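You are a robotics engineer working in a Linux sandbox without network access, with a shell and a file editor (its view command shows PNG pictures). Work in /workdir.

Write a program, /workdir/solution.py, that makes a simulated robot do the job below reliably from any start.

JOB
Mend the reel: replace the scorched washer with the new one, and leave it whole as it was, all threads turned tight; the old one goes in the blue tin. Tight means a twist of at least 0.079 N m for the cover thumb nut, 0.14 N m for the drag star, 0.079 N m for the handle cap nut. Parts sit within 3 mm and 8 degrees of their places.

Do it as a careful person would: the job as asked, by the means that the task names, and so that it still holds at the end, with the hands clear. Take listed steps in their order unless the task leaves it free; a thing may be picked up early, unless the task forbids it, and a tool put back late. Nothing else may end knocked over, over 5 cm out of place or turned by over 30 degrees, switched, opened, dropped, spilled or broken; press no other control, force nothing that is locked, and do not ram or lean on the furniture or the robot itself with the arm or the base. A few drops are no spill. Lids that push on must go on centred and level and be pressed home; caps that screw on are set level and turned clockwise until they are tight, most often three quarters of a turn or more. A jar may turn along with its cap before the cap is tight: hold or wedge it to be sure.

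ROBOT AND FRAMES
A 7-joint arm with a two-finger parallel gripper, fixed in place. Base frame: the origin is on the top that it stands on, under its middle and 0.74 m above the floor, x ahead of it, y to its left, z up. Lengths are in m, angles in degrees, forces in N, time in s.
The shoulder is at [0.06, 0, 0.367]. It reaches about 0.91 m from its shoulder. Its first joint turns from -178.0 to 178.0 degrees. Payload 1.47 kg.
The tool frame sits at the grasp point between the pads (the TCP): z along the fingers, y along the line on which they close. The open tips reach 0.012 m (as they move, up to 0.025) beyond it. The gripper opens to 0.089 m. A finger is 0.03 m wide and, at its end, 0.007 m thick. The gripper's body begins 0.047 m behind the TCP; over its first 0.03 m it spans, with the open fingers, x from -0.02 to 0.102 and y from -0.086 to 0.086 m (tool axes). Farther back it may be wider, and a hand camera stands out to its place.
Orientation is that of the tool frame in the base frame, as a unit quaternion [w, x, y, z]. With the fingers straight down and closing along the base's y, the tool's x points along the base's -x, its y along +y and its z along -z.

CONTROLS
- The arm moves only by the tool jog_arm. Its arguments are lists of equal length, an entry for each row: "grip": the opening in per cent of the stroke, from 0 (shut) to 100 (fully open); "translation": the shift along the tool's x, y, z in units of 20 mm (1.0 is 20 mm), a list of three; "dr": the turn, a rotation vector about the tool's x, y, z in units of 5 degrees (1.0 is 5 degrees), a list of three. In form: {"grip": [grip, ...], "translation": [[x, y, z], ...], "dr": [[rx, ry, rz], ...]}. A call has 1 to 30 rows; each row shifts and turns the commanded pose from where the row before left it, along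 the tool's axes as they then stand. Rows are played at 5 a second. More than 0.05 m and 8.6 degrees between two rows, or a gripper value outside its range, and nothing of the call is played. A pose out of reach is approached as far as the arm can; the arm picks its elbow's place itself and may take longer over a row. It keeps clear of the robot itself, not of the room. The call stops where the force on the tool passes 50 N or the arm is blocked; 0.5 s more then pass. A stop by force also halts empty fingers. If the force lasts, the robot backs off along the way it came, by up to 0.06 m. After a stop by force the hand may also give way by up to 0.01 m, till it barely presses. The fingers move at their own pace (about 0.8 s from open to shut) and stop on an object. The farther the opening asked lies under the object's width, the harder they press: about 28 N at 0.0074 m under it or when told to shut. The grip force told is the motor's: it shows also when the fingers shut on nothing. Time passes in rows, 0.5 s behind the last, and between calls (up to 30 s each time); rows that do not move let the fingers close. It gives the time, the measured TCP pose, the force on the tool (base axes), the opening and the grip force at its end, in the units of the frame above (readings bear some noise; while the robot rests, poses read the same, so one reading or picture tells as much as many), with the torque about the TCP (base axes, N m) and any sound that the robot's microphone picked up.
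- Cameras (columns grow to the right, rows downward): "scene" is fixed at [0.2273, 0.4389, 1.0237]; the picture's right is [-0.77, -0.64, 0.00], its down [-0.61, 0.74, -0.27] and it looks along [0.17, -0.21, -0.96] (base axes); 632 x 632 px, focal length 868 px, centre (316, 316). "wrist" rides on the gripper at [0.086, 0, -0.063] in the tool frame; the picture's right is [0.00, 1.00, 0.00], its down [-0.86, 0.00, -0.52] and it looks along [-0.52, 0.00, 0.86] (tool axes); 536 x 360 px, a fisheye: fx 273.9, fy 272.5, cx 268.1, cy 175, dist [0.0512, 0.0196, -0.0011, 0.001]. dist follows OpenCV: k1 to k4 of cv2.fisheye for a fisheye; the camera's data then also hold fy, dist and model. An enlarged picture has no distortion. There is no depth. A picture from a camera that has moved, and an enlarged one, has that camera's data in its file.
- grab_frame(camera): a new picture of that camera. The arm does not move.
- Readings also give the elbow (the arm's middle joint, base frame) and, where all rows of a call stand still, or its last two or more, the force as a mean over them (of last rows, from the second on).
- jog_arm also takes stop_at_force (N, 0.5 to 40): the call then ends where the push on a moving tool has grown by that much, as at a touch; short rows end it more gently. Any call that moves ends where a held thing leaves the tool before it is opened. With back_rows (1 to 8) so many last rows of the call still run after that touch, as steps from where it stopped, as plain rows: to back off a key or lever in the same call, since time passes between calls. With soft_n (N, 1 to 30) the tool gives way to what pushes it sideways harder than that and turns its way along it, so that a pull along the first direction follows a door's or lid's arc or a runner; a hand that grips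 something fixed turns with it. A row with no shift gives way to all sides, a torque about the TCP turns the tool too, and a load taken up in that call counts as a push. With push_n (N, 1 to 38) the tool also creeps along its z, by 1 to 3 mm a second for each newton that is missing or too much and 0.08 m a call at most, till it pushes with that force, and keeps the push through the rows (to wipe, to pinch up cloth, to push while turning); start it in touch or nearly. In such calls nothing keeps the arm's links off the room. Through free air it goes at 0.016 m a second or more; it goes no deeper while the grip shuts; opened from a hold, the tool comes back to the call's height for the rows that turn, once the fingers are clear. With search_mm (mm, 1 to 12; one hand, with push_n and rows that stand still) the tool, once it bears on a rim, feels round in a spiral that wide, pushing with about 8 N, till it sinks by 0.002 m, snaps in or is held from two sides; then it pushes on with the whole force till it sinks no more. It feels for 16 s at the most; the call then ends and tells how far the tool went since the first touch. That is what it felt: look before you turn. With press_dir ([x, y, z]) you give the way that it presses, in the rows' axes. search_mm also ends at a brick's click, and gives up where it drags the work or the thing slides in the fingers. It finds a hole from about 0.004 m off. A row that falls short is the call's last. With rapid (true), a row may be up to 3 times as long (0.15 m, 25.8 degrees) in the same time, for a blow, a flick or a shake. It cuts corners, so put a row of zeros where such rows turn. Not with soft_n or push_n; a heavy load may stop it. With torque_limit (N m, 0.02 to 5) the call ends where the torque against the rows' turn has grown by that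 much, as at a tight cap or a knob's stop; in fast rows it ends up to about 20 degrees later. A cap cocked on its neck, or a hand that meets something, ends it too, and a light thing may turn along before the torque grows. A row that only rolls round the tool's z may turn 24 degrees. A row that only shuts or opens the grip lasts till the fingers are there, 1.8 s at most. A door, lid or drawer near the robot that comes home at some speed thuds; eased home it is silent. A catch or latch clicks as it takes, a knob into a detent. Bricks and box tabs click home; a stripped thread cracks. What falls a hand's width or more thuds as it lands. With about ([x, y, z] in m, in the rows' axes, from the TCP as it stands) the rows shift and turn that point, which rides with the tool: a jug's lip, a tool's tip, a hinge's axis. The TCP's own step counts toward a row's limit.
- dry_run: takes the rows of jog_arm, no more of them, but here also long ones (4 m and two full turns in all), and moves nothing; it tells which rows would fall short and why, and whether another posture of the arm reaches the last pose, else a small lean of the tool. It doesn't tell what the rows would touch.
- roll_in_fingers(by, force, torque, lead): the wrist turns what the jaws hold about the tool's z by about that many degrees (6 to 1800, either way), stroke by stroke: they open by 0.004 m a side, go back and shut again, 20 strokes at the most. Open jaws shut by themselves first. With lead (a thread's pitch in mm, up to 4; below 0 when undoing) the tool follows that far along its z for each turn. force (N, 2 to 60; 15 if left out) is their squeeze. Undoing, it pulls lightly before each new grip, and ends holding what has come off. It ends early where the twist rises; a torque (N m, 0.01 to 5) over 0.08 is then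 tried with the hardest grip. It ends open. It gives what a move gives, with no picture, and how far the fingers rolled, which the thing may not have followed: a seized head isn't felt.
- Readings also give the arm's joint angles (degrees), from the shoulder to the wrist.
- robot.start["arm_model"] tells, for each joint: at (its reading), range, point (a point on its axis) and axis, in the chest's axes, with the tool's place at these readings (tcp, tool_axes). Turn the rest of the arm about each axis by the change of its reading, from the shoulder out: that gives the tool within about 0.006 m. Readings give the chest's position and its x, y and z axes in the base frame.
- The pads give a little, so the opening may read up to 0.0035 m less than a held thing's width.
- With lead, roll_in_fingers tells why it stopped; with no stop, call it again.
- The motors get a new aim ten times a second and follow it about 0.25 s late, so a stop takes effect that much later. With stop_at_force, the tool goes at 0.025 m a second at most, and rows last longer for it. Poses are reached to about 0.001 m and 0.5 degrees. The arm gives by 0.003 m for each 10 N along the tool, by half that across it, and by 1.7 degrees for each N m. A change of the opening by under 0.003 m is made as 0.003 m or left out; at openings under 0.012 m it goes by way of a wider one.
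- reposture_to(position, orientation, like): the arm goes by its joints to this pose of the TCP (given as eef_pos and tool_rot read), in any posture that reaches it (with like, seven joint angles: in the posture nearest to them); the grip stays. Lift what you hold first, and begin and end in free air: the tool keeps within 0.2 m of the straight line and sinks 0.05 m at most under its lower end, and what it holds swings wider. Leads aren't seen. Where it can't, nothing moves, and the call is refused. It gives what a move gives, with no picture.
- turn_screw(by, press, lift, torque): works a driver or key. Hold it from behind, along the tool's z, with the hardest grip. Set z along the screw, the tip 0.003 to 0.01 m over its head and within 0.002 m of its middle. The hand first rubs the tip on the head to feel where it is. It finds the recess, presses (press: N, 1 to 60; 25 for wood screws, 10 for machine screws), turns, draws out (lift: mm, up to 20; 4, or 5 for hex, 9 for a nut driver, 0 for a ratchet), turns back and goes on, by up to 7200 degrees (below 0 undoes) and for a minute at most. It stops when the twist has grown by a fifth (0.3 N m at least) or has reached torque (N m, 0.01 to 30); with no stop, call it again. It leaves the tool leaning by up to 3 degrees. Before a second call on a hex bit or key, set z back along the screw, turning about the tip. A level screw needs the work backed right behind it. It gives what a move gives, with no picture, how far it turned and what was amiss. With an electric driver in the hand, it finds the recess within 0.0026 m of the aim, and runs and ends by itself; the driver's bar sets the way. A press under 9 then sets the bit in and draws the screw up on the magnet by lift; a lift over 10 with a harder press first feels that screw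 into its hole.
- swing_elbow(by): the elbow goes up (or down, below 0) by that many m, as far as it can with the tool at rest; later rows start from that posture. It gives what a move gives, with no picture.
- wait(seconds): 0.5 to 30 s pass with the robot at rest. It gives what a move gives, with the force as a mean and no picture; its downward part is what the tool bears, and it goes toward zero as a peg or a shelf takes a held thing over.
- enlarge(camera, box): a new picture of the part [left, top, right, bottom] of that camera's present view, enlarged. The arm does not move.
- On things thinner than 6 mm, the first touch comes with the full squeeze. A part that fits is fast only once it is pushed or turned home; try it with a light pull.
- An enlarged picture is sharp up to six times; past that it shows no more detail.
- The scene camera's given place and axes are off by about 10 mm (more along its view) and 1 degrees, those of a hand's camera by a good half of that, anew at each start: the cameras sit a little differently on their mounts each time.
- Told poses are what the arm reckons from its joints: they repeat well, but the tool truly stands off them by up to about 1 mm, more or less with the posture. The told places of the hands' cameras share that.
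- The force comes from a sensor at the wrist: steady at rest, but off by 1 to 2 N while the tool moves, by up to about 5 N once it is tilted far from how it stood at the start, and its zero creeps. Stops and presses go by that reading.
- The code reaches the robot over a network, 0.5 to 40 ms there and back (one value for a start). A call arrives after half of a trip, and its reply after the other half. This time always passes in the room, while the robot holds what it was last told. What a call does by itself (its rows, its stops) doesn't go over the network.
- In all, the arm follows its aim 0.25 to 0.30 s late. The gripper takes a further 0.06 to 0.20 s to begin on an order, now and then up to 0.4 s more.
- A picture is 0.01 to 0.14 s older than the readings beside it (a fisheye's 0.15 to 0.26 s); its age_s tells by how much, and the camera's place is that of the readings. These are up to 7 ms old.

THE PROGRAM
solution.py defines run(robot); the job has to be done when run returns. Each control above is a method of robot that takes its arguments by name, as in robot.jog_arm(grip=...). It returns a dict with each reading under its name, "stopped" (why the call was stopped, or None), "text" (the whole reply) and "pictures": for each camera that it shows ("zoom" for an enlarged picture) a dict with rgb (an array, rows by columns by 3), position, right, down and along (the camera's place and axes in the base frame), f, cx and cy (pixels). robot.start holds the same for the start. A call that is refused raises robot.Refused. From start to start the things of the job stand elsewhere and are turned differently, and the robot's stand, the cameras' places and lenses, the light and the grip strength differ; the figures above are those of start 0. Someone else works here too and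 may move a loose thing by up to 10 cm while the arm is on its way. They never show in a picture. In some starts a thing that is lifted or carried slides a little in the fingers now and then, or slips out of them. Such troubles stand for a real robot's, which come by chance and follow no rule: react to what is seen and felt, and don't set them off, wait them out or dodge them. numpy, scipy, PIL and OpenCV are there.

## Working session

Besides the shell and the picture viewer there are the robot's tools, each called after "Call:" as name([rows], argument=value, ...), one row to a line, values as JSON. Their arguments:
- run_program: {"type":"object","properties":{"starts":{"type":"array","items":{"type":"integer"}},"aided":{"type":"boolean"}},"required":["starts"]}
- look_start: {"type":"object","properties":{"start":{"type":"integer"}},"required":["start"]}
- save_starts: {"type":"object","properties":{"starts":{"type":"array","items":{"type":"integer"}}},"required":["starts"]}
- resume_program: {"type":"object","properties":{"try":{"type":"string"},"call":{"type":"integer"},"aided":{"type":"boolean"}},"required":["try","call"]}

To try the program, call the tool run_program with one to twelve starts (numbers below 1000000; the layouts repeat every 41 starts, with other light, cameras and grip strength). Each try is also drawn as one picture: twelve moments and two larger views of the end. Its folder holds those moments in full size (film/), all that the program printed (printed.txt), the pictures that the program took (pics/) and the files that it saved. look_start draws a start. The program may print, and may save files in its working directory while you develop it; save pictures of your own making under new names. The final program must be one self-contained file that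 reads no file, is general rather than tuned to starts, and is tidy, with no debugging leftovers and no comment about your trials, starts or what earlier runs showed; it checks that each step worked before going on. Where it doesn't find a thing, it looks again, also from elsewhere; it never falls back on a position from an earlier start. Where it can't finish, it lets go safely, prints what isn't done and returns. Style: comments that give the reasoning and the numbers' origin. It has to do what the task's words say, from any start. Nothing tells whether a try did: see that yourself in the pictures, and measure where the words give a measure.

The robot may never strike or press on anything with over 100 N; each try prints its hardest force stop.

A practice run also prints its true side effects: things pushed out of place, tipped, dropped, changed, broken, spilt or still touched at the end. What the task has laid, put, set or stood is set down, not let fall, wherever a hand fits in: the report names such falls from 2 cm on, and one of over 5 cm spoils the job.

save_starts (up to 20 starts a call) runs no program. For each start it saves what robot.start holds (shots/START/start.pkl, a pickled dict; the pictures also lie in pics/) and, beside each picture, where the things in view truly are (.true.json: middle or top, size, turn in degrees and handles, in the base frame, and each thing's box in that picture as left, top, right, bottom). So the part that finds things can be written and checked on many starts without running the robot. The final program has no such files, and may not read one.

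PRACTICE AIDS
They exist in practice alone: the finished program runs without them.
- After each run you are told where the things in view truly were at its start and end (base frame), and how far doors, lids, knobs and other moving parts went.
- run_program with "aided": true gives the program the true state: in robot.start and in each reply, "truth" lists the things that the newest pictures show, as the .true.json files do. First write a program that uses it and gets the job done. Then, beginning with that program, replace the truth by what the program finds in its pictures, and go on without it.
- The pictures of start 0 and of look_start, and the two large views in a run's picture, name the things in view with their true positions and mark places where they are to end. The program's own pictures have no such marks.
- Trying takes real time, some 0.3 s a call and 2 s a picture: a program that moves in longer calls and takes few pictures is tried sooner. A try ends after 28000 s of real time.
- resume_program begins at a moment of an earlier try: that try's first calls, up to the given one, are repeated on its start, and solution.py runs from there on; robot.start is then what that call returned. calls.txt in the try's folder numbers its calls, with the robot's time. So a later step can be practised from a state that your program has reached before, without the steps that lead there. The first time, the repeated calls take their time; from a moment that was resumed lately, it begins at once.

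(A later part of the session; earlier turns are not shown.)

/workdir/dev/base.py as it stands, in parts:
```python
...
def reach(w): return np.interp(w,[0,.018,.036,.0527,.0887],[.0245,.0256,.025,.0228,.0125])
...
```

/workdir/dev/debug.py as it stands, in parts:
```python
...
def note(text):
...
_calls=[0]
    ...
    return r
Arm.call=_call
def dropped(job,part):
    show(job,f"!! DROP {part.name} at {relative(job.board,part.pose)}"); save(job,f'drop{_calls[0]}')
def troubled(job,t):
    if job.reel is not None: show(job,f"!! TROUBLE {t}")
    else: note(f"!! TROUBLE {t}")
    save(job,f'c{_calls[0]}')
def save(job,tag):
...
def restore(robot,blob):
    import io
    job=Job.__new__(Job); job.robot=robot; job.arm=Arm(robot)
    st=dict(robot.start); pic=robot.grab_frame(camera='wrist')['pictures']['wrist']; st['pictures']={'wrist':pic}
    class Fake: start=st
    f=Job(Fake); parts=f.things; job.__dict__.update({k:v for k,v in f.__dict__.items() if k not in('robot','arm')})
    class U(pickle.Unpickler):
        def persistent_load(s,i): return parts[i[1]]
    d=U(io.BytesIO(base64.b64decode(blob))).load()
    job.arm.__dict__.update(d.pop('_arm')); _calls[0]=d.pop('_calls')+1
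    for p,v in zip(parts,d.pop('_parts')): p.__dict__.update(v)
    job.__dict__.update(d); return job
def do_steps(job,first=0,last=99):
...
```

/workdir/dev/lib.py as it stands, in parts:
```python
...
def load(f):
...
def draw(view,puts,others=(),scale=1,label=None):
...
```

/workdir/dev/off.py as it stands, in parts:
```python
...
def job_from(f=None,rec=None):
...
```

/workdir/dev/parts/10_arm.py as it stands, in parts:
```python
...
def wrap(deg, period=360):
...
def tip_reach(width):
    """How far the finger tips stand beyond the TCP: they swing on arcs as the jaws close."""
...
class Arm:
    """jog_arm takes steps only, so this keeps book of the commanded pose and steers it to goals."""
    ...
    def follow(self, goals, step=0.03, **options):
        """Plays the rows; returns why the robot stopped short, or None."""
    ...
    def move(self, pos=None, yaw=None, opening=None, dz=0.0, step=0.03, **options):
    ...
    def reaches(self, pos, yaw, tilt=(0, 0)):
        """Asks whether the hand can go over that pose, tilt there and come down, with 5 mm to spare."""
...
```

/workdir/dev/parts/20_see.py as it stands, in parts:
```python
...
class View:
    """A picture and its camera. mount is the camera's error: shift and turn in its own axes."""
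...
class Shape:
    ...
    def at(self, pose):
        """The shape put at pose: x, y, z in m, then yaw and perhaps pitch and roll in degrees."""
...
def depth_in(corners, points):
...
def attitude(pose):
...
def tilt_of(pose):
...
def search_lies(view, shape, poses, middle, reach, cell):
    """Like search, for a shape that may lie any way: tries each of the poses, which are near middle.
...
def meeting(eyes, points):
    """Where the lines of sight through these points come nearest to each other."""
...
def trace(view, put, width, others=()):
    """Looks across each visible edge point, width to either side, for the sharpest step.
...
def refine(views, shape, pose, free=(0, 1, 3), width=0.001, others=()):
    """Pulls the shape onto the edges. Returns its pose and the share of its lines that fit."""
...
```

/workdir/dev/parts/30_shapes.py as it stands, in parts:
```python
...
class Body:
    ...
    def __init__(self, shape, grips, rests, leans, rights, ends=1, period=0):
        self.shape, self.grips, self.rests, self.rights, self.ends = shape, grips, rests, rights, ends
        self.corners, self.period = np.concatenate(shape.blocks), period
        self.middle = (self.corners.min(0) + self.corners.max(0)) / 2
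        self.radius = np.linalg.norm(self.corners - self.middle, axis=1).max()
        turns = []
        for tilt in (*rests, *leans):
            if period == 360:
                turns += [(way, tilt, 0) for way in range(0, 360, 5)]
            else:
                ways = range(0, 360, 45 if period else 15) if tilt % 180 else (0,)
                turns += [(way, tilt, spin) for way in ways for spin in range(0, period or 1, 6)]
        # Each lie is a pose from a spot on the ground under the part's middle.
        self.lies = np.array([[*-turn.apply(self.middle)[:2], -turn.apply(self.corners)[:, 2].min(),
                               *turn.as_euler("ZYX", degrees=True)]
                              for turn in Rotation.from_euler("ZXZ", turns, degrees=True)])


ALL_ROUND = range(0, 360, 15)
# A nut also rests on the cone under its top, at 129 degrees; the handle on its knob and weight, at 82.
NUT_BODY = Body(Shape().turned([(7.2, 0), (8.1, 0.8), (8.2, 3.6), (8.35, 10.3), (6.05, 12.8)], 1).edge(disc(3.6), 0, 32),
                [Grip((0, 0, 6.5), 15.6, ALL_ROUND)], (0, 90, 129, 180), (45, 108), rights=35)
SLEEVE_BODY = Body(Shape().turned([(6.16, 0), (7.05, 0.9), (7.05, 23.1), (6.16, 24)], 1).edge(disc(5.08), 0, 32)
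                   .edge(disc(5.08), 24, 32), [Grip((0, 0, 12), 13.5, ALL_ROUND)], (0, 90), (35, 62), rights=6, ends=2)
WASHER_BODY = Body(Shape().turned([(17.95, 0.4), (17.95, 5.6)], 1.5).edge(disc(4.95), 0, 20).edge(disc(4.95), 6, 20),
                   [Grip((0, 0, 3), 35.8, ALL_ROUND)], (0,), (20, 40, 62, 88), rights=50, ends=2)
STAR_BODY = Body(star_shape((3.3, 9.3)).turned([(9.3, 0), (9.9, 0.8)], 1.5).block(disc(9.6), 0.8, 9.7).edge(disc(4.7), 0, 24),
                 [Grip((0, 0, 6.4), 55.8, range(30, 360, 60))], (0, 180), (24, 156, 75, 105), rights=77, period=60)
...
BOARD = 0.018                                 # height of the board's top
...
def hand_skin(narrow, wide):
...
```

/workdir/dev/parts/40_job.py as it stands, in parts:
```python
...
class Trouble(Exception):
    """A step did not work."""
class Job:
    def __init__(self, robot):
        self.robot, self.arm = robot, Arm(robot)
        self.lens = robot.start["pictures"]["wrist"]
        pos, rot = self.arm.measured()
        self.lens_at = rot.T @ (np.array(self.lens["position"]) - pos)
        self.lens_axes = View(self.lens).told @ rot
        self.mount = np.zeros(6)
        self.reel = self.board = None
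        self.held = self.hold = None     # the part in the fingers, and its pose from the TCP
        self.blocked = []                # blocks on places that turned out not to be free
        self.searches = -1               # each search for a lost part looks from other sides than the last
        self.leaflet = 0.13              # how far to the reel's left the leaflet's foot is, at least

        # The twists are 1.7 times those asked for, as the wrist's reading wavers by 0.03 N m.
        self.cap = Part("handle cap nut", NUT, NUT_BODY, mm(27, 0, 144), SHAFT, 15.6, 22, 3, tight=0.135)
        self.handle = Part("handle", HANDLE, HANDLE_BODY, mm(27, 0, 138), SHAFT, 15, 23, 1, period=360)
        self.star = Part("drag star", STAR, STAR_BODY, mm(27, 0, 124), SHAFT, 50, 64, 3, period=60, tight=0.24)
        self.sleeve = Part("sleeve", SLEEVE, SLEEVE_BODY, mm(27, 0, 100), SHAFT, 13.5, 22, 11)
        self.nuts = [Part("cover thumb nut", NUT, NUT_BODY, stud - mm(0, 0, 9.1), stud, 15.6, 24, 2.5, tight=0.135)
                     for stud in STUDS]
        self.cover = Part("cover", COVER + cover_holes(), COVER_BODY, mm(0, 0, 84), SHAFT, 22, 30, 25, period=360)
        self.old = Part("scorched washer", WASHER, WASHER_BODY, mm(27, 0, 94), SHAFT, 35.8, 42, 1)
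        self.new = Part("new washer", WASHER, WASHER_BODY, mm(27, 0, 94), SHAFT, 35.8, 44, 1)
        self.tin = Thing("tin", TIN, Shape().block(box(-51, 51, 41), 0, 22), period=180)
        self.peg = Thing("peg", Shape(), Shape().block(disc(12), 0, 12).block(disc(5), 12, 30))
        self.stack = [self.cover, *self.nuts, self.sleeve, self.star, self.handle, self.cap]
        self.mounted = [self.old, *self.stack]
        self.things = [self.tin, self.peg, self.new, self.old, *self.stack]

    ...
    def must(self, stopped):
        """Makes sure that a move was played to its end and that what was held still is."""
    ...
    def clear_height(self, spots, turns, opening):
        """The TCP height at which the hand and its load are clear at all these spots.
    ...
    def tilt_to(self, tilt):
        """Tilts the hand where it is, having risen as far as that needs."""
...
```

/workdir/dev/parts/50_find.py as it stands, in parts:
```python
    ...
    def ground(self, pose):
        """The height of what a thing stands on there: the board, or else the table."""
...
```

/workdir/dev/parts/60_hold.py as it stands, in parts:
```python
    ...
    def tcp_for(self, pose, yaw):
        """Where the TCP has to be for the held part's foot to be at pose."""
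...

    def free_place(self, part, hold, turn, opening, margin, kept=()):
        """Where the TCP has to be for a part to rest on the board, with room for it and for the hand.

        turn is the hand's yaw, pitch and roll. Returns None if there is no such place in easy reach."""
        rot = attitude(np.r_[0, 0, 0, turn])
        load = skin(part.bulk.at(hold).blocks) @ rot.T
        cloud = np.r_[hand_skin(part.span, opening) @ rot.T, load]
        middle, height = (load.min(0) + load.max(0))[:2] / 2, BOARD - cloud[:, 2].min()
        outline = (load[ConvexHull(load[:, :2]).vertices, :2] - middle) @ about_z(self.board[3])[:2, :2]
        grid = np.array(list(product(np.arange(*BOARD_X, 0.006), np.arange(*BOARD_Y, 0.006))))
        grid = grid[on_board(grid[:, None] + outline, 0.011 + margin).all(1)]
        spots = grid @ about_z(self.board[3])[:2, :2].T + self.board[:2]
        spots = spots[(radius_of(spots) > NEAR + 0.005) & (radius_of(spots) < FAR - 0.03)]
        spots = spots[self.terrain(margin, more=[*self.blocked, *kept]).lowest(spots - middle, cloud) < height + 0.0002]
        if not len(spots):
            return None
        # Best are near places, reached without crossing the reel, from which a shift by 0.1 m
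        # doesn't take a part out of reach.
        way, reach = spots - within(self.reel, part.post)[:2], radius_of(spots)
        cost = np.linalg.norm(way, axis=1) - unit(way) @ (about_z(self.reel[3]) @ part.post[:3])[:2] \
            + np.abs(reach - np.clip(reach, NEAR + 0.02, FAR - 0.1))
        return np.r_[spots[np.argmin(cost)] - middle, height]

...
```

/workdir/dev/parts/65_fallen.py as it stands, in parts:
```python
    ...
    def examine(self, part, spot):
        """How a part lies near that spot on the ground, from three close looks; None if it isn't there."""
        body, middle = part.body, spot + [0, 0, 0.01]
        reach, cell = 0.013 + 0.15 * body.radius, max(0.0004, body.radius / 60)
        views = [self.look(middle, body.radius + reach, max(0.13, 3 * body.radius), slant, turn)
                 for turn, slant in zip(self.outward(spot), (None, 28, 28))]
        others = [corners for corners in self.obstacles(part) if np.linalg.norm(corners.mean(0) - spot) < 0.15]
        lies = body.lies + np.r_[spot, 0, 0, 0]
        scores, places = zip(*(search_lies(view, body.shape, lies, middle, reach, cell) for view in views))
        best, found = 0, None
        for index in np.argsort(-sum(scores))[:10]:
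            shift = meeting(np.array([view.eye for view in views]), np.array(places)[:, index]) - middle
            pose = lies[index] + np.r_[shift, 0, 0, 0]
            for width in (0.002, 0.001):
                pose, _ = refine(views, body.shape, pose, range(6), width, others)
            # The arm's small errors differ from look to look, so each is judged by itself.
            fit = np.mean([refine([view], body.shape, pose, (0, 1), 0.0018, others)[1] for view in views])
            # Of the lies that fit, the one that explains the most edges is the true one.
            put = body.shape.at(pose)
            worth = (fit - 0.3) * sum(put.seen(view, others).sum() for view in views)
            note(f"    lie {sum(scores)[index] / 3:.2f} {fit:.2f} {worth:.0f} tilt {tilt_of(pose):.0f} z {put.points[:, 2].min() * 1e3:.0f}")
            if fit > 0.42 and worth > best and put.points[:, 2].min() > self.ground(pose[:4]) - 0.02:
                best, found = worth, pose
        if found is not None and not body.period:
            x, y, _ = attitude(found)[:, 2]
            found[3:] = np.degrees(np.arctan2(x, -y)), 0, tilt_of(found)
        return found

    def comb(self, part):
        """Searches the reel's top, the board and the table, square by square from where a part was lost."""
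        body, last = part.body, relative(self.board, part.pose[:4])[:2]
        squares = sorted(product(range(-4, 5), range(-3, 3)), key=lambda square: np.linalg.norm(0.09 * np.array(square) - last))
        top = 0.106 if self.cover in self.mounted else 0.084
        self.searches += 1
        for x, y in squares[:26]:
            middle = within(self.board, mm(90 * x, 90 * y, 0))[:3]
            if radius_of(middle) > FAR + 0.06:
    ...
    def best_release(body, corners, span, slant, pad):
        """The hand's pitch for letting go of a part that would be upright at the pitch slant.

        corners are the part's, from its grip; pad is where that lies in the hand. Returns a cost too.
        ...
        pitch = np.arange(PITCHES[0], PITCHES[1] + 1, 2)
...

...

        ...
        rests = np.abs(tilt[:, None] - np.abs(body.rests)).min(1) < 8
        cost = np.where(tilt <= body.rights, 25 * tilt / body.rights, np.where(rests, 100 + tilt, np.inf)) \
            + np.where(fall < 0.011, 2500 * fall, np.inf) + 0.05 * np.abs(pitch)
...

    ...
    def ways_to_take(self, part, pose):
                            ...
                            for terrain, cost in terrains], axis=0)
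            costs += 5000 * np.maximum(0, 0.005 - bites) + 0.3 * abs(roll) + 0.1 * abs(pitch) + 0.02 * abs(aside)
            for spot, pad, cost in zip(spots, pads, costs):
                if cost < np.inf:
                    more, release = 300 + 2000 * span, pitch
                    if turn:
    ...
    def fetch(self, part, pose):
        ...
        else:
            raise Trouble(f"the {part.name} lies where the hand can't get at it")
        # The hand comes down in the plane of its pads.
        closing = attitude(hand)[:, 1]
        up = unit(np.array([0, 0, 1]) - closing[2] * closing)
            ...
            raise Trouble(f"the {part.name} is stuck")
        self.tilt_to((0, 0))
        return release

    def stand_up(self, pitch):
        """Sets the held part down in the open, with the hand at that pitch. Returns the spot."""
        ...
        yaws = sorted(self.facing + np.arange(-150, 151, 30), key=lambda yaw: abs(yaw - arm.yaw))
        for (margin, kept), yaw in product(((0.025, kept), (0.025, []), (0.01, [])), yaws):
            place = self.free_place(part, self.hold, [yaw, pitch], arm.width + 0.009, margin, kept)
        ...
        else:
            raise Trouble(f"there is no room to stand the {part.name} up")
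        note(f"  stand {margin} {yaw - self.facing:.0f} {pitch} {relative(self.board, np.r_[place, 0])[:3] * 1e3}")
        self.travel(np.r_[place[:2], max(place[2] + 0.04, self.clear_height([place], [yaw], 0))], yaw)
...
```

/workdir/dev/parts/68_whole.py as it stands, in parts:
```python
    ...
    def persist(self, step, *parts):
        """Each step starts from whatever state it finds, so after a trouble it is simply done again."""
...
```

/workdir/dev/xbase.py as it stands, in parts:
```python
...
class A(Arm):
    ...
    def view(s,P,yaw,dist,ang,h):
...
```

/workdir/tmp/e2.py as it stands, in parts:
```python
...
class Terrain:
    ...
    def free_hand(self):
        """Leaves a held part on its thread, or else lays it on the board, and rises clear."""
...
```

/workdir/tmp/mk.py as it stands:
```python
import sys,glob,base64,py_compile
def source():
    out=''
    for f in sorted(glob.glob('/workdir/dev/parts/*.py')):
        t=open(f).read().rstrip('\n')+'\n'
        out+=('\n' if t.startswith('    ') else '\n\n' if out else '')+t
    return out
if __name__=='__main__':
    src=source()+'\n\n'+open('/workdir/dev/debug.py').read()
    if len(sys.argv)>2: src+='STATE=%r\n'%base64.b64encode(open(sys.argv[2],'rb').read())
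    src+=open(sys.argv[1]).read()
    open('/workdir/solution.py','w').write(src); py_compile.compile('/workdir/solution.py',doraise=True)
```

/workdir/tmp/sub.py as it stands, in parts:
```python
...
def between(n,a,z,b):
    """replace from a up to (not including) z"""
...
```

```bash
cd /workdir && grep -v "    lie\|saved" runs/031_start8/log.txt | cut -c1-170 | head -120
```

```text
== recover handle
  comb handle 1,1 0.68 [76.121 71.981 18.   ]
FOUND handle c=376 [76.619 72.266 29.253] tilt 83 base [0.447 0.238 0.029]
  way 7 [ 21.756 -42.728  -0.607] span 0.0224 release 40
  fetch c=382 t=841 p=(116.2,24.9) tip=25.1 e=(0.7,-0.8,0.3) yaw=21.7 w=22.6 F=(2.0,-0.2,0.2) Tz=-0.09 
  stand 0.025 60 40 [  -5.984 -145.431   55.467]
  stood 0.2 c=390 t=861 p=(-27.5,-144.0) foot=14.6 e=(-0.2,-0.2,0.0) yaw=59.7 w=22.6 F=(1.6,-0.0,0.3) Tz=0.12 
FOUND handle c=404 [ -37.015 -111.079   39.09 ] tilt 1 base [0.398 0.448 0.039]
== recover drag star
  comb drag star 1,-1 0.56 [  63.665 -118.593   18.   ]
FOUND drag star c=414 [  62.501 -117.749   30.195] tilt 163 base [0.323 0.383 0.03 ]
  way 30 [-11.733 -52.553   0.239] span 0.055799999999999995 release 40
  fetch c=420 t=952 p=(53.1,-128.1) tip=23.9 e=(-0.4,0.4,0.3) yaw=-11.5 w=56.2 F=(1.8,-0.5,-0.1) Tz=-0.04 
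  stand 0.025 -120 40 [154.124 -24.367  50.272]
  stood -0.6 c=428 t=976 p=(149.2,-48.1) foot=35.0 e=(-0.0,0.3,0.0) yaw=-119.9 w=56.2 F=(1.9,-0.1,0.2) Tz=-0.18 
  comb drag star 2,0 0.81 [154.602 -15.603  18.   ]
FOUND drag star c=455 [155.047 -16.302  23.014] tilt 1 base [0.329 0.246 0.023]
== recover sleeve
  comb sleeve 2,1 0.56 [159.971  33.972  18.   ]
FOUND sleeve c=468 [157.642  27.32   24.616] tilt 90 base [0.358 0.213 0.025]
  way 192 [-133.096    0.477    0.   ] span 0.0135 release -6
  fetch c=474 t=1141 p=(168.4,10.9) tip=19.7 e=(0.1,0.5,0.2) yaw=-133.1 w=14.0 F=(1.5,0.6,0.1) Tz=0.0 
  stand 0.025 -60 -6 [-133.514   38.92    47.588]
  stood -0.2 c=482 t=1158 p=(-125.6,58.2) foot=27.0 e=(-0.1,0.3,0.0) yaw=-60.0 w=13.3 F=(1.2,0.4,0.1) Tz=0.03 
FOUND sleeve c=496 [-130.832   32.026   24.707] tilt 90 base [0.566 0.412 0.025]
  way 185 [-59.75   -4.583   0.   ] span 0.0135 release 2
  fetch c=502 t=1201 p=(-126.6,55.9) tip=20.1 e=(0.4,-0.2,-0.1) yaw=-59.6 w=14.0 F=(1.7,0.1,0.1) Tz=0.02 
  stand 0.025 -60 2 [-139.427   32.843   46.36 ]
  stood -0.6 c=510 t=1212 p=(-132.5,53.0) foot=26.4 e=(-0.3,0.2,-0.0) yaw=-60.0 w=14.0 F=(1.6,0.4,0.1) Tz=-0.01 
FOUND sleeve c=524 [-134.131   26.028   24.545] tilt 90 base [0.564 0.419 0.025]
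  way 185 [-60.023  -4.888   0.   ] span 0.0135 release 2
  fetch c=530 t=1254 p=(-131.7,50.6) tip=20.3 e=(-0.6,0.1,0.2) yaw=-60.1 w=14.0 F=(1.9,0.1,-0.3) Tz=0.0 
  stand 0.025 -60 2 [-139.465   32.785   46.358]
  stood -0.2 c=538 t=1265 p=(-132.3,52.7) foot=24.9 e=(-0.0,-0.1,0.0) yaw=-60.0 w=14.0 F=(1.3,0.2,0.0) Tz=-0.02 
FOUND sleeve c=552 [-133.698   25.365   24.934] tilt 90 base [0.563 0.419 0.025]
  way 185 [-59.816   4.998  -0.   ] span 0.0135 release -2
  fetch c=558 t=1306 p=(-128.8,46.0) tip=20.4 e=(-0.2,0.0,0.7) yaw=-59.8 w=14.0 F=(1.7,0.4,-0.5) Tz=-0.04 
  stand 0.025 -60 -2 [-121.534 -136.591   46.62 ]
  stood -0.8 c=566 t=1319 p=(-140.3,-117.2) foot=24.5 e=(-0.1,0.5,0.0) yaw=-60.1 w=14.0 F=(1.7,0.5,-0.1) Tz=-0.01 
FOUND sleeve c=580 [-122.768 -135.835   24.731] tilt 90 base [0.442 0.526 0.025]
  way 28 [119.601 -59.933   0.   ] span 0.0135 release 30
  way 38 [119.601 -54.933   0.   ] span 0.0135 release 34
  way 38 [-60.399 -50.067  -0.   ] span 0.0135 release 40
  fetch c=586 t=1365 p=(-134.9,-128.0) tip=21.6 e=(-0.2,0.3,0.5) yaw=-60.6 w=14.0 F=(1.6,0.3,-0.1) Tz=0.15 
  stand 0.025 60 40 [ -75.895 -162.284   47.56 ]
  stood -0.5 c=594 t=1386 p=(-97.3,-149.1) foot=31.9 e=(1.7,0.6,-0.0) yaw=59.9 w=14.0 F=(1.5,0.8,0.5) Tz=0.09 
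FOUND sleeve c=608 [ -68.255 -140.974   29.76 ] tilt 0 base [0.4   0.491 0.03 ]
== recover cover thumb nut
  comb cover thumb nut 0,-1 0.58 [ 29.121 -72.538  18.   ]
FOUND cover thumb nut c=618 [ 29.918 -73.139  26.707] tilt 130 base [0.378 0.374 0.027]
  way 339 [126.55   0.     0.  ] span 0.018 release 0
  fetch c=624 t=1454 p=(23.5,-84.7) tip=22.3 e=(-0.0,-0.3,0.1) yaw=126.4 w=17.9 F=(1.5,0.3,-0.7) Tz=-0.02 
  stand 0.025 120 0.0 [-128.939 -130.272   47.989]
  stood -0.2 c=632 t=1468 p=(-147.3,-109.8) foot=30.8 e=(-0.8,0.2,0.0) yaw=120.0 w=17.9 F=(1.5,0.5,-0.4) Tz=-0.04 
FOUND cover thumb nut c=644 [-134.988 -123.959   26.604] tilt 131 base [0.459 0.526 0.027]
  way 188 [19.911 -5.622  0.   ] span 0.0156 release 40
  fetch c=650 t=1507 p=(-142.4,-99.7) tip=20.7 e=(-0.2,-0.2,0.1) yaw=20.1 w=15.6 F=(1.5,0.3,-0.7) Tz=-0.03 
  stand 0.025 90 40 [-132.941 -124.303   47.56 ]
  stood -0.5 c=658 t=1523 p=(-150.1,-103.5) foot=30.4 e=(-0.5,0.1,-0.0) yaw=90.2 w=15.6 F=(1.3,0.6,-0.2) Tz=0.11 
  comb cover thumb nut -1,-1 0.53 [-134.932 -113.477   18.   ]
  comb cover thumb nut -1,-1 0.35 [ -74.532 -116.161   18.   ]
FOUND cover thumb nut c=686 [-77.339 -94.916  23.138] tilt 169 base [0.438 0.465 0.023]
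  !! TROUBLE the cover thumb nut lies where the hand can't get at it c=686 t=1582 p=(-94.9,-89.7) tip=83.4 e=(-0.7,0.5,0.6) yaw=100.2 w=88.9 F=(1.5,0.2,-0.7) Tz=-0.03 
FOUND cover thumb nut c=695 [-78.176 -94.172  33.257] tilt 2 base [0.44  0.465 0.033]
  !! TROUBLE the cover thumb nut lies where the hand can't get at it c=695 t=1605 p=(-92.4,-78.2) tip=103.0 e=(-0.5,1.1,0.2) yaw=100.2 w=88.9 F=(1.3,0.2,-0.8) Tz=-0.03 
FOUND cover thumb nut c=704 [-77.909 -94.943  34.633] tilt 2 base [0.439 0.465 0.035]
  !! TROUBLE the cover thumb nut lies where the hand can't get at it c=704 t=1627 p=(-92.7,-78.1) tip=103.2 e=(0.0,0.2,0.4) yaw=100.3 w=88.9 F=(1.3,0.3,-0.7) Tz=-0.03 
FOUND cover thumb nut c=713 [-78.072 -94.847  30.834] tilt 1 base [0.439 0.465 0.031]
  !! TROUBLE the cover thumb nut lies where the hand can't get at it c=713 t=1650 p=(-92.1,-78.9) tip=102.9 e=(0.3,0.3,0.1) yaw=100.3 w=88.9 F=(1.2,0.2,-0.9) Tz=-0.03 
FOUND cover thumb nut c=722 [-78.285 -94.744  36.14 ] tilt 3 base [0.439 0.465 0.036]
  !! TROUBLE the cover thumb nut lies where the hand can't get at it c=722 t=1674 p=(-92.5,-79.3) tip=103.0 e=(0.1,-0.2,0.2) yaw=100.3 w=88.9 F=(1.5,0.3,-0.6) Tz=-0.03 
FOUND cover thumb nut c=731 [-78.968 -94.738  33.381] tilt 2 base [0.44  0.466 0.033]
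  !! TROUBLE the cover thumb nut lies where the hand can't get at it c=731 t=1696 p=(-92.7,-78.7) tip=103.0 e=(0.1,0.2,0.2) yaw=100.3 w=88.9 F=(1.3,0.2,-0.5) Tz=-0.04 
FOUND cover thumb nut c=740 [-77.929 -94.883  31.244] tilt 3 base [0.439 0.465 0.031]
  !! TROUBLE the cover thumb nut lies where the hand can't get at it c=740 t=1720 p=(-93.7,-79.0) tip=102.6 e=(-0.2,-0.2,-0.2) yaw=100.5 w=88.9 F=(1.8,0.1,-0.7) Tz=-0.03 
FOUND cover thumb nut c=749 [-78.143 -94.978  31.07 ] tilt 2 base [0.439 0.466 0.031]
  !! TROUBLE the cover thumb nut lies where the hand can't get at it c=749 t=1743 p=(-93.0,-78.7) tip=102.8 e=(-0.5,0.3,0.0) yaw=100.5 w=88.9 F=(1.6,-0.0,-0.5) Tz=-0.04 
FOUND cover thumb nut c=758 [-77.601 -94.777  30.743] tilt 2 base [0.439 0.465 0.031]
  !! TROUBLE the cover thumb nut lies where the hand can't get at it c=758 t=1763 p=(-92.9,-78.4) tip=102.7 e=(-0.2,0.7,-0.1) yaw=100.3 w=88.9 F=(1.4,0.1,-0.7) Tz=-0.03 
FOUND cover thumb nut c=767 [-78.551 -95.2    38.06 ] tilt 33 base [0.439 0.466 0.038]
  !! TROUBLE the cover thumb nut lies where the hand can't get at it c=767 t=1786 p=(-92.4,-78.5) tip=102.5 e=(-0.3,0.6,-0.3) yaw=100.4 w=88.9 F=(1.9,-0.4,-0.6) Tz=-0.04 
GAVE UP too many tries
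== recover cover thumb nut
  comb cover thumb nut 0,0 0.80 [-36.998 -26.409 106.   ]
FOUND cover thumb nut c=777 [-37.327 -26.683 112.602] tilt 177 base [0.458 0.388 0.113]
  way 226 [-9.814 -2.467 -0.661] span 0.0156 release -58
  fetch c=783 t=1832 p=(-48.2,-19.8) tip=107.9 e=(-0.9,0.8,0.2) yaw=-9.4 w=15.6 F=(1.8,0.2,-0.6) Tz=-0.02 
  stand 0.025 -30 -58 [135.736  51.42   44.666]
  stood 1.3 c=791 t=1849 p=(141.5,31.5) foot=32.2 e=(-1.2,2.2,0.1) yaw=-29.7 w=15.6 F=(2.1,0.0,0.3) Tz=0.09 
FOUND cover thumb nut c=807 [115.267  61.187  24.63 ] tilt 180 base [0.411 0.218 0.025]
  way 226 [-12.285 -59.651   0.185] span 0.0156 release 36
  fetch c=813 t=1918 p=(137.8,39.2) tip=20.3 e=(0.0,0.1,0.2) yaw=-12.3 w=16.0 F=(2.1,0.3,-0.5) Tz=0.04 
  stand 0.025 90 36 [-130.565 -133.48    47.409]
  stood 5.6 c=823 t=1941 p=(-149.3,-113.0) foot=33.3 e=(-0.7,0.5,0.0) yaw=89.9 w=16.0 F=(1.8,0.8,0.3) Tz=0.1 
FOUND cover thumb nut c=837 [-138.208 -100.109   24.861] tilt 179 base [0.478 0.511 0.025]
  way 225 [ 8.441 -0.829  0.222] span 0.0156 release -58
  !! TROUBLE the fingers met something beside the cover thumb nut c=843 t=1985 p=(-159.1,-79.8) tip=33.3 e=(-0.2,0.1,-0.0) yaw=8.6 w=23.0 F=(2.2,0.7,0.2) Tz=-0.03 
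FOUND cover thumb nut c=854 [-138.439  -99.982   24.269] tilt 178 base [0.478 0.512 0.024]
  way 225 [-7.78  -2.167  0.   ] span 0.0156 release -58
  !! TROUBLE the fingers met something beside the cover thumb nut c=860 t=2020 p=(-158.8,-77.2) tip=33.5 e=(-0.2,0.6,-0.0) yaw=-7.7 w=23.8 F=(1.9,0.4,-0.1) Tz=-0.03 
FOUND cover thumb nut c=871 [-138.328 -100.16    24.053] tilt 178 base [0.478 0.512 0.024]
  way 225 [ 4.973 -1.727 -0.   ] span 0.0156 release -58
  !! TROUBLE the fingers met something beside the cover thumb nut c=877 t=2053 p=(-159.1,-79.6) tip=33.4 e=(-0.2,0.0,-0.0) yaw=5.4 w=23.0 F=(1.9,0.9,-0.3) Tz=-0.03 
FOUND cover thumb nut c=888 [-138.322 -100.042   24.661] tilt 179 base [0.478 0.511 0.025]
  way 225 [ 3.647 -0.884  0.   ] span 0.0156 release -58
  !! TROUBLE the fingers met something beside the cover thumb nut c=894 t=2089 p=(-159.3,-79.1) tip=33.1 e=(-0.2,0.2,-0.0) yaw=3.8 w=23.0 F=(1.5,0.3,-0.2) Tz=-0.02 
FOUND cover thumb nut c=905 [-138.443 -100.207   25.009] tilt 178 base [0.478 0.512 0.025]
  way 225 [ 4.911 -1.513  0.   ] span 0.0156 release -58
  !! TROUBLE the fingers met something beside the cover thumb nut c=911 t=2124 p=(-159.2,-79.3) tip=33.1 e=(-0.2,0.3,-0.0) yaw=5.1 w=24.2 F=(2.0,0.2,-0.2) Tz=-0.03 
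FOUND cover thumb nut c=922 [-138.439 -100.112   24.621] tilt 178 base [0.478 0.512 0.025]
  way 225 [ 1.98  -1.881  0.   ] span 0.0156 release -58
  !! TROUBLE the fingers met something beside the cover thumb nut c=928 t=2161 p=(-159.1,-79.0) tip=33.4 e=(-0.3,0.1,-0.0) yaw=2.5 w=23.0 F=(2.0,0.2,0.2) Tz=-0.02 
FOUND cover thumb nut c=939 [-138.388 -100.175   24.764] tilt 178 base [0.478 0.512 0.025]
  way 225 [-3.377 -1.624  0.938] span 0.0156 release -58
  !! TROUBLE the fingers met something beside the cover thumb nut c=945 t=2197 p=(-159.0,-77.9) tip=33.3 e=(-0.1,0.0,-0.0) yaw=-3.2 w=23.8 F=(1.7,0.5,0.2) Tz=-0.04 
FOUND cover thumb nut c=956 [-138.501 -100.037   24.613] tilt 179 base [0.478 0.512 0.025]
  way 225 [-4.202 -1.353  0.   ] span 0.0156 release -58
  !! TROUBLE the fingers met something beside the cover thumb nut c=962 t=2233 p=(-159.4,-77.7) tip=33.4 e=(-0.2,0.5,-0.0) yaw=-3.8 w=23.0 F=(1.5,0.1,-0.6) Tz=-0.03 
FOUND cover thumb nut c=973 [-138.535 -100.137   24.379] tilt 178 base [0.478 0.512 0.024]
  way 225 [ 6.425 -1.952  0.   ] span 0.0156 release -58
```

View /workdir/runs/031_start8/film.png

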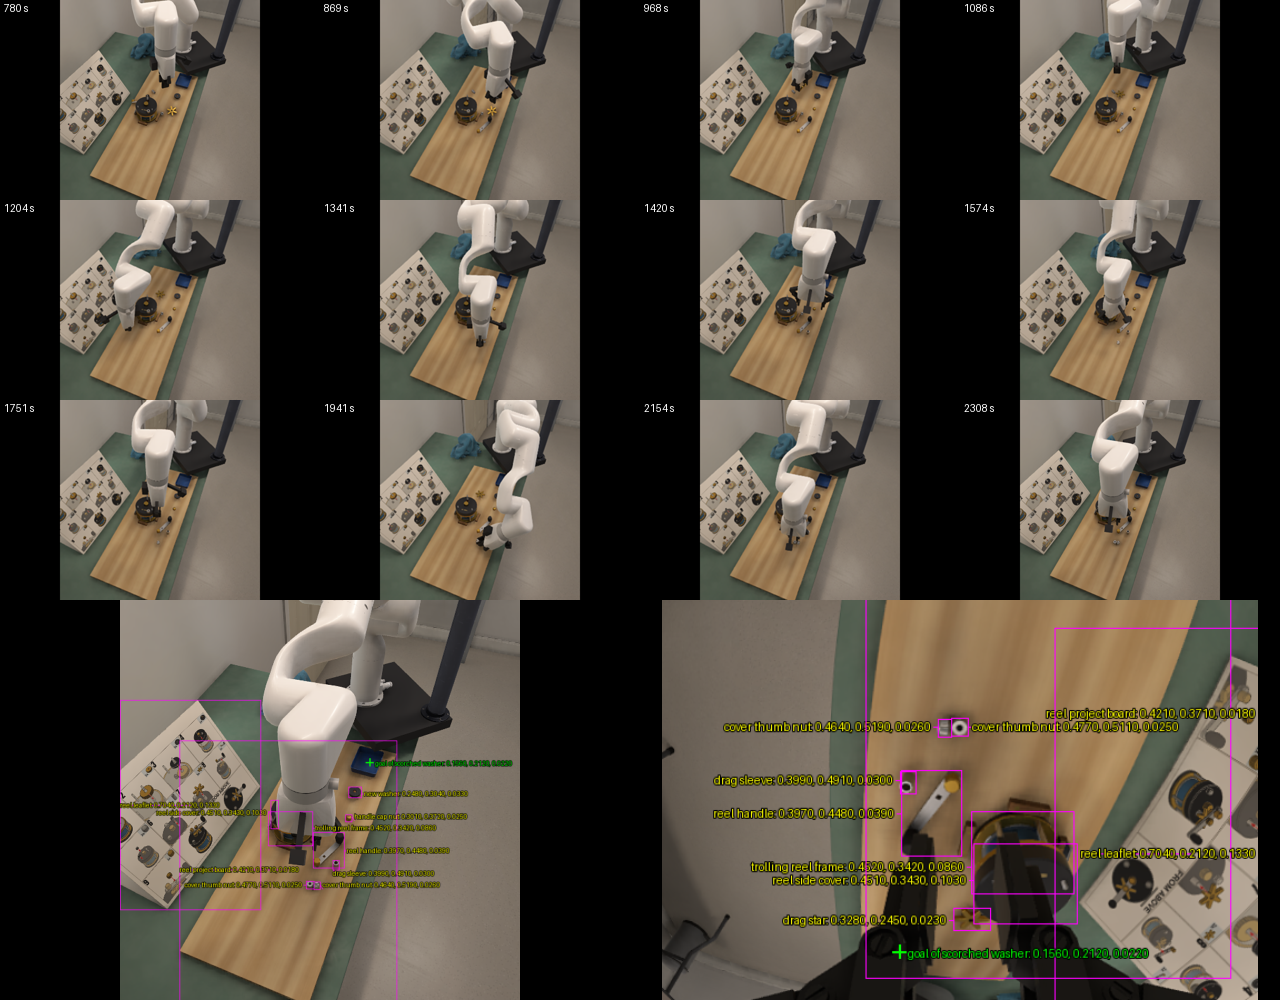

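```bash
cd /workdir && grep -n "c=658" runs/031_start8/log.txt | cut -c1-30; awk '/c=658/{f=1} f{print} /c=686/{exit}' runs/031_start8/log.txt | cut -c1-100 | awk '/lie/{n++; if(n>4) next} !/lie/{n=0} {print}'; ls runs/031_start8/pics | grep png | awk -F_ '$1>=660 && $1<=690' | tr '\n' ' '; cd runs/031_start8/pics; python3 /workdir/tmp/mont.py 5 300 $(ls | grep zoom.png | awk -F_ '$1>=660 && $1<=690')
```

```text
204:  stood -0.5 c=658 t=1523 
  stood -0.5 c=658 t=1523 p=(-150.1,-103.5) foot=30.4 e=(-0.5,0.1,-0.0) yaw=90.2 w=15.6 F=(1.3,0.6,-
    lie 0.42 0.38 49 tilt 3 z 16
    lie 0.41 0.37 42 tilt 48 z 13
    lie 0.41 0.38 44 tilt 50 z 14
    lie 0.40 0.36 31 tilt 49 z 13
  comb cover thumb nut -1,-1 0.53 [-134.932 -113.477   18.   ]
    lie 0.43 0.35 26 tilt 3 z 15
    lie 0.41 0.39 49 tilt 50 z 15
    lie 0.41 0.37 37 tilt 48 z 11
    lie 0.40 0.38 46 tilt 49 z 13
  comb cover thumb nut -1,-1 0.35 [ -74.532 -116.161   18.   ]
    lie 0.28 0.37 8 tilt 10 z 13
    lie 0.27 0.31 7 tilt 102 z 45
    lie 0.24 0.51 39 tilt 14 z 20
    lie 0.24 0.23 -38 tilt 107 z 22
FOUND cover thumb nut c=686 [-77.339 -94.916  23.138] tilt 169 base [0.438 0.465 0.023]
660_zoom.png 662_zoom.png 665_zoom.png 
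```

View /workdir/tmp/a.png

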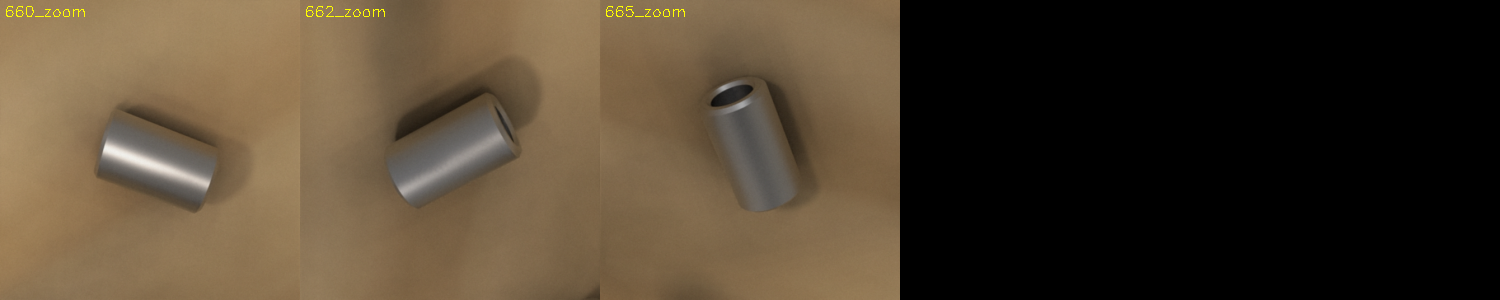

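```bash
cd /workdir/runs/031_start8; head -5 calls.txt | cut -c1-150; grep -n " 152[0-9]\.\| 153[0-9]\.\| 154[0-9]\." calls.txt | cut -c1-120 | head -30; ls pics | grep png | tr '\n' ' ' | cut -c1-1500
```

```text
1 7.5 s reposture_to
2 8.0 s grab_frame
3 11.0 s jog_arm
4 11.5 s enlarge
5 20.7 s jog_arm
697:697 1520.4 s jog_arm
698:698 1522.6 s jog_arm
699:699 1523.6 s jog_arm
700:700 1524.9 s jog_arm
701:701 1528.0 s jog_arm
702:702 1528.8 s jog_arm
703:703 1531.1 s jog_arm
704:704 1533.7 s reposture_to
705:705 1534.4 s jog_arm
706:706 1535.7 s jog_arm
707:707 1539.3 s jog_arm
708:708 1539.8 s enlarge
709:709 1542.2 s jog_arm
710:710 1542.7 s enlarge
711:711 1546.7 s jog_arm
712:712 1547.2 s enlarge
1005_zoom.png 1007_zoom.png 1009_zoom.png 1023_zoom.png 1025_zoom.png 1027_zoom.png 1041_zoom.png 1043_zoom.png 1045_zoom.png 1060_zoom.png 1062_zoom.png 1064_zoom.png 1078_zoom.png 1080_zoom.png 1082_zoom.png 1096_zoom.png 1098_zoom.png 1100_zoom.png 1115_zoom.png 1117_zoom.png 1119_zoom.png 415_zoom.png 416_wrist.png 421_zoom.png 423_zoom.png 425_zoom.png 427_zoom.png 457_zoom.png 459_zoom.png 461_zoom.png 465_zoom.png 467_zoom.png 470_zoom.png 472_zoom.png 510_zoom.png 513_zoom.png 517_zoom.png 519_zoom.png 521_zoom.png 524_zoom.png 527_zoom.png 533_zoom.png 535_zoom.png 538_zoom.png 541_zoom.png 568_zoom.png 570_zoom.png 572_zoom.png 599_zoom.png 601_zoom.png 603_zoom.png 630_zoom.png 632_zoom.png 634_zoom.png 660_zoom.png 662_zoom.png 665_zoom.png 697_zoom.png 699_zoom.png 701_zoom.png 706_zoom.png 708_zoom.png 710_zoom.png 712_zoom.png 736_zoom.png 738_zoom.png 740_zoom.png 771_zoom.png 773_zoom.png 775_zoom.png 777_zoom.png 779_zoom.png 781_zoom.png 783_zoom.png 786_zoom.png 788_zoom.png 790_zoom.png 795_zoom.png 797_zoom.png 799_zoom.png 804_zoom.png 806_zoom.png 808_zoom.png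 813_zoom.png 815_zoom.png 817_zoom.png 823_zoom.png 825_zoom.png 827_zoom.png 832_zoom.png 834_zoom.png 836_zoom.png 841_zoom.png 843_zoom.png 845_zoom.png 850_zoom.png 852_zoom.png 854_zoom.png 860_zoom.png 862_zoom.png 864_zoom.png 869_zoom.png 871_zoom.png 873_zoom.png 877_zoom.png 879_zoom.png 881_zoom.png 883_zoom.png 910_zoom.png 913_zoom.png 916_zoom.png 950_zoom.png 952_zoom.png 954_zoom.
```

```bash
cd /workdir && cat > dev/t5.py <<'E'
exec(open('/workdir/dev/off.py').read())
job=job_from('runs/031_start8/state_f644.pkl'); part=job.things[6]
views=[View(load(f'runs/031_start8/pics/{n}_zoom.png'),job.mount) for n in (771,773,775)]
body=part.body; spot=np.array([.464,.519,BOARD]); middle=spot+[0,0,.01]
lies=body.lies+np.r_[spot,0,0,0]
scores, places = zip(*(search_lies(view, body.shape, lies, middle, .014, .0004) for view in views))
S=sum(scores)/3; tl=np.array([tilt_of(l) for l in lies]).round()
ims=[]
for t in np.unique(tl):
    index=np.argmax(np.where(tl==t,S,0))
    shift = meeting(np.array([view.eye for view in views]), np.array(places)[:, index]) - middle
    pose = lies[index] + np.r_[shift, 0, 0, 0]
    for width in (0.002, 0.001): pose, _ = refine(views, body.shape, pose, range(6), width)
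    rs=[refine([v],body.shape,pose,(0,1),.0018) for v in views]
    print(t,round(S[index],2),shift*1e3,pose,[round(r[1],2) for r in rs])
    if t in(0,90):
        for i,v in enumerate(views): cv2.imwrite(f'tmp/h{int(t)}{i}.png',draw(v,body.shape.at(rs[i][0])))
E
python3 dev/t5.py && python3 tmp/mont.py 3 450 tmp/h00.png tmp/h01.png tmp/h02.png tmp/h900.png tmp/h901.png tmp/h902.png
```

```text
0.0 0.41 [ 1.637 -0.312 -0.383] [ 0.466  0.519  0.016 -1.893 -4.892  1.453] [0.36, 0.35, 0.35]
45.0 0.41 [ 1.44   0.372 -2.281] [  0.463   0.515   0.02  147.625   5.352  50.948] [0.35, 0.34, 0.42]
90.0 0.31 [ 0.937 -0.871 -2.883] [ 0.46   0.523  0.025 52.677 -2.174 89.89 ] [0.55, 0.57, 0.61]
108.0 0.32 [1.999 1.117 0.176] [  0.47    0.525   0.029 -45.581  -0.256 102.442] [0.37, 0.4, 0.39]
129.0 0.34 [ 1.49  -0.514 -6.295] [  0.469   0.522   0.024 -49.337 -15.897 129.589] [0.42, 0.34, 0.35]
180.0 0.36 [ 1.86   0.922 -0.183] [  0.466   0.519   0.028  -0.55    0.587 175.066] [0.37, 0.32, 0.35]
```

View /workdir/tmp/a.png

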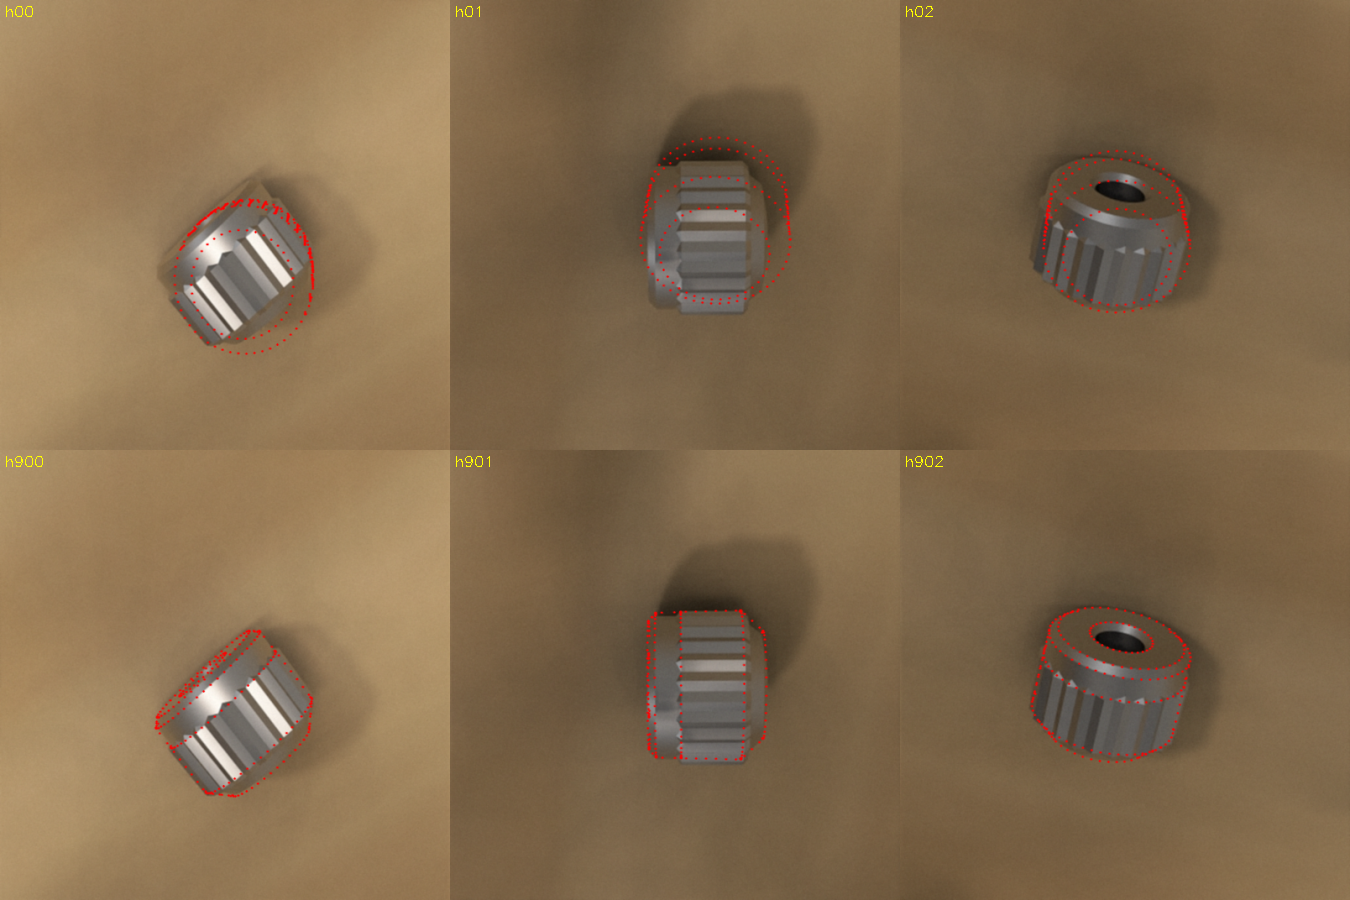

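```bash
cd /workdir && python3 - <<'E'
import sys; sys.path.insert(0,'tmp'); from sub import *
between('65','        best, found = 0, None\n','            shift = meeting','''        best, lie = 0, None
        for index in body.likeliest(sum(scores)):
''')
between('65','''            note(f"    lie''','    def comb','''            # It can't be where something else is, nor under the ground.
            clash = max((np.mean(depth_in(corners, put.points) > 0.001) for corners in others), default=0)
            note(f"    lie {sum(scores)[index] / 3:.2f} {fit:.2f} {worth:.0f} tilt {tilt_of(pose):.0f} z {put.points[:, 2].min() * 1e3:.0f} clash {clash:.2f}")
            if fit > 0.42 and worth > best and clash < 0.25 and put.points[:, 2].min() > self.ground(pose[:4]) - 0.02:
                best, lie = worth, pose
        if lie is not None and not body.period:
            x, y, _ = attitude(lie)[:, 2]
            lie[3:] = np.degrees(np.arctan2(x, -y)), 0, tilt_of(lie)
        return lie

''')
sub('30','''                              for turn in Rotation.from_euler("ZXZ", turns, degrees=True)])
''','''                              for turn in Rotation.from_euler("ZXZ", turns, degrees=True)])

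    def likeliest(self, scores):
        """The numbers of the best lies: for each tilt up to three, with axes over 25 degrees apart."""
        axes = []
        for index in np.argsort(-scores):
            axis = attitude(self.lies[index])[:, 2]
            alike = [other for other in axes if abs(other[2] - axis[2]) < 0.01]
            if len(alike) < 3 and all(other @ axis < 0.9 for other in alike):
                axes.append(axis)
                yield index
''')
sub('30','(0, 90, 129, 180), (45, 108), rights=35)','(0, 90, 180), (45, 108, 129), rights=35)')
sub('30','# A nut also rests on the cone under its top, at 129 degrees; the handle on its knob and weight, at 82.','# A nut may stay on the cone under its top, at 129 degrees; the handle rests on knob and weight, at 82.')
sub('65','np.where(rests, 100 + tilt, np.inf))','np.where(rests, 100 + 1.5 * tilt, np.inf))')
sub('65','more, release = 300 + 2000 * span, pitch','more, release = 400 + 2000 * span, pitch')
sub('65','''+ 0.1 * abs(pitch) + 0.02 * abs(aside)
''','''+ 0.1 * abs(pitch) + 0.02 * abs(aside)
            costs += 100 * sum(np.trace(axes.T @ other) > 2.7 for other in self.in_vain)
''')
sub('65','''        # The hand comes down in the plane of its pads.
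''','''        self.in_vain.append(attitude(hand))
        # The hand comes down in the plane of its pads.
''')
sub('65','''        self.tilt_to((0, 0))
        return release
''','''        self.tilt_to((0, 0))
        self.in_vain.clear()
        return release
''')
sub('40','''        self.searches = -1 ''','''        self.in_vain = []                # the hand's attitudes at which a fallen part was not got hold of
        self.searches = -1 ''')
sub('60','''    def free_place(self, part, hold, turn, opening, margin, kept=()):
        """Where the TCP has to be for a part to rest on the board, with room for it and for the hand.

        turn is the hand's yaw, pitch and roll. Returns None if there is no such place in easy reach."""
''','''    def free_place(self, part, hold, turn, opening, margin, kept=(), later=None):
        """Where the TCP has to be for a part to rest on the board, with room for it and for the hand.

        turn is the hand's yaw and pitch; later is a pitch at which it must be able to come back.
        Returns None if there is no such place in easy reach."""
''')
sub('60','''        outline = (load[''','''        if later:
            hand = (hand_skin(part.span, opening) + [0, 0, tip_reach(part.span)]) @ attitude([0, 0, 0, turn[0], later]).T
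            cloud = np.r_[cloud, hand + [*middle, cloud[:, 2].min() - hand[:, 2].min()]]
        outline = (load[''')
between('65','''        for (margin, kept), yaw in product''','''        else:
            raise Trouble(f"there is no room''','''        # A part that isn't upright yet must be taken again, from the side to which its top leans.
        x, _, z = attitude([0, 0, 0, 0, pitch]) @ attitude(self.hold)[:, 2]
        later = None if abs(wrap(np.degrees(np.arccos(z)), 360 / part.body.ends)) <= part.body.rights + 1 else 44 if x > 0 else -56
        for later, (margin, kept), yaw in product((later, None), ((0.025, kept), (0.025, []), (0.01, [])), yaws):
            place = self.free_place(part, self.hold, [yaw, pitch], arm.width + 0.009, margin, kept, later)
            if place is not None and all(arm.reaches(place, yaw, (tilt, 0)) for tilt in {pitch, later or pitch}):
                break
''')
sub('65','{margin} {yaw - self.facing:.0f} {pitch} ','{margin} {yaw - self.facing:.0f} {pitch} {later} ')
t=open('dev/debug.py').read()
t=t.replace("Arm.call=_call\n","""Arm.call=_call
_or=Arm.reaches
def _reaches(self,*a,**k):
    _calls[0]+=1; return _or(self,*a,**k)
Arm.reaches=_reaches
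""")
t=t.replace("    job.__dict__.update(d); return job","    d.setdefault('in_vain',[]); job.__dict__.update(d); return job")
open('dev/debug.py','w').write(t)
open('dev/r5.py','w').write('''# harness: lets each part go on its way from the reel; the job's own recovery has to get it upright
@guarded
def run(robot):
    job=Job(robot); arm=job.arm; job.persist(job.find_reel); job.persist(job.survey_board)
    rng=np.random.default_rng(int(abs(job.mount[0])*1e7))
    plain=job.set_down
    def spill(pose,yaw):
        job.set_down=plain; part=job.held; pos=job.tcp_for(pose,yaw)
        z=job.clear_height(np.linspace(arm.pos,pos,60),np.full(60,arm.yaw),0)
        if arm.pos[2]<z-0.001: arm.move(np.r_[arm.pos[:2],z])
        start=arm.pos.copy(); end=np.r_[pos[:2],arm.pos[2]]; n=int(np.ceil(np.linalg.norm(end-start)/0.03))
        k=min(int(rng.choice([1,2,2,3,3,4])),n); m=min(n,k+2)
        arm.follow([(start+(end-start)*(i+1)/n,arm.yaw,0 if i+1<k else part.span+0.012) for i in range(m)])
        note(f"FALL {part.name} k={k}/{n}")
        job.must("left the tool")
    for i,part in enumerate(job.stack[::-1]):
        job._step=i+2; note(f"== {part.name}")
        if part is not job.cover or rng.random()<.5: job.set_down=spill
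        job.persist(job.remove,part); job.set_down=plain; save(job,f's{i+3}')
    job.free_hand(); note('DONE')
''')
E
python3 tmp/mk.py dev/r7.py
```

```text
(no output)
```

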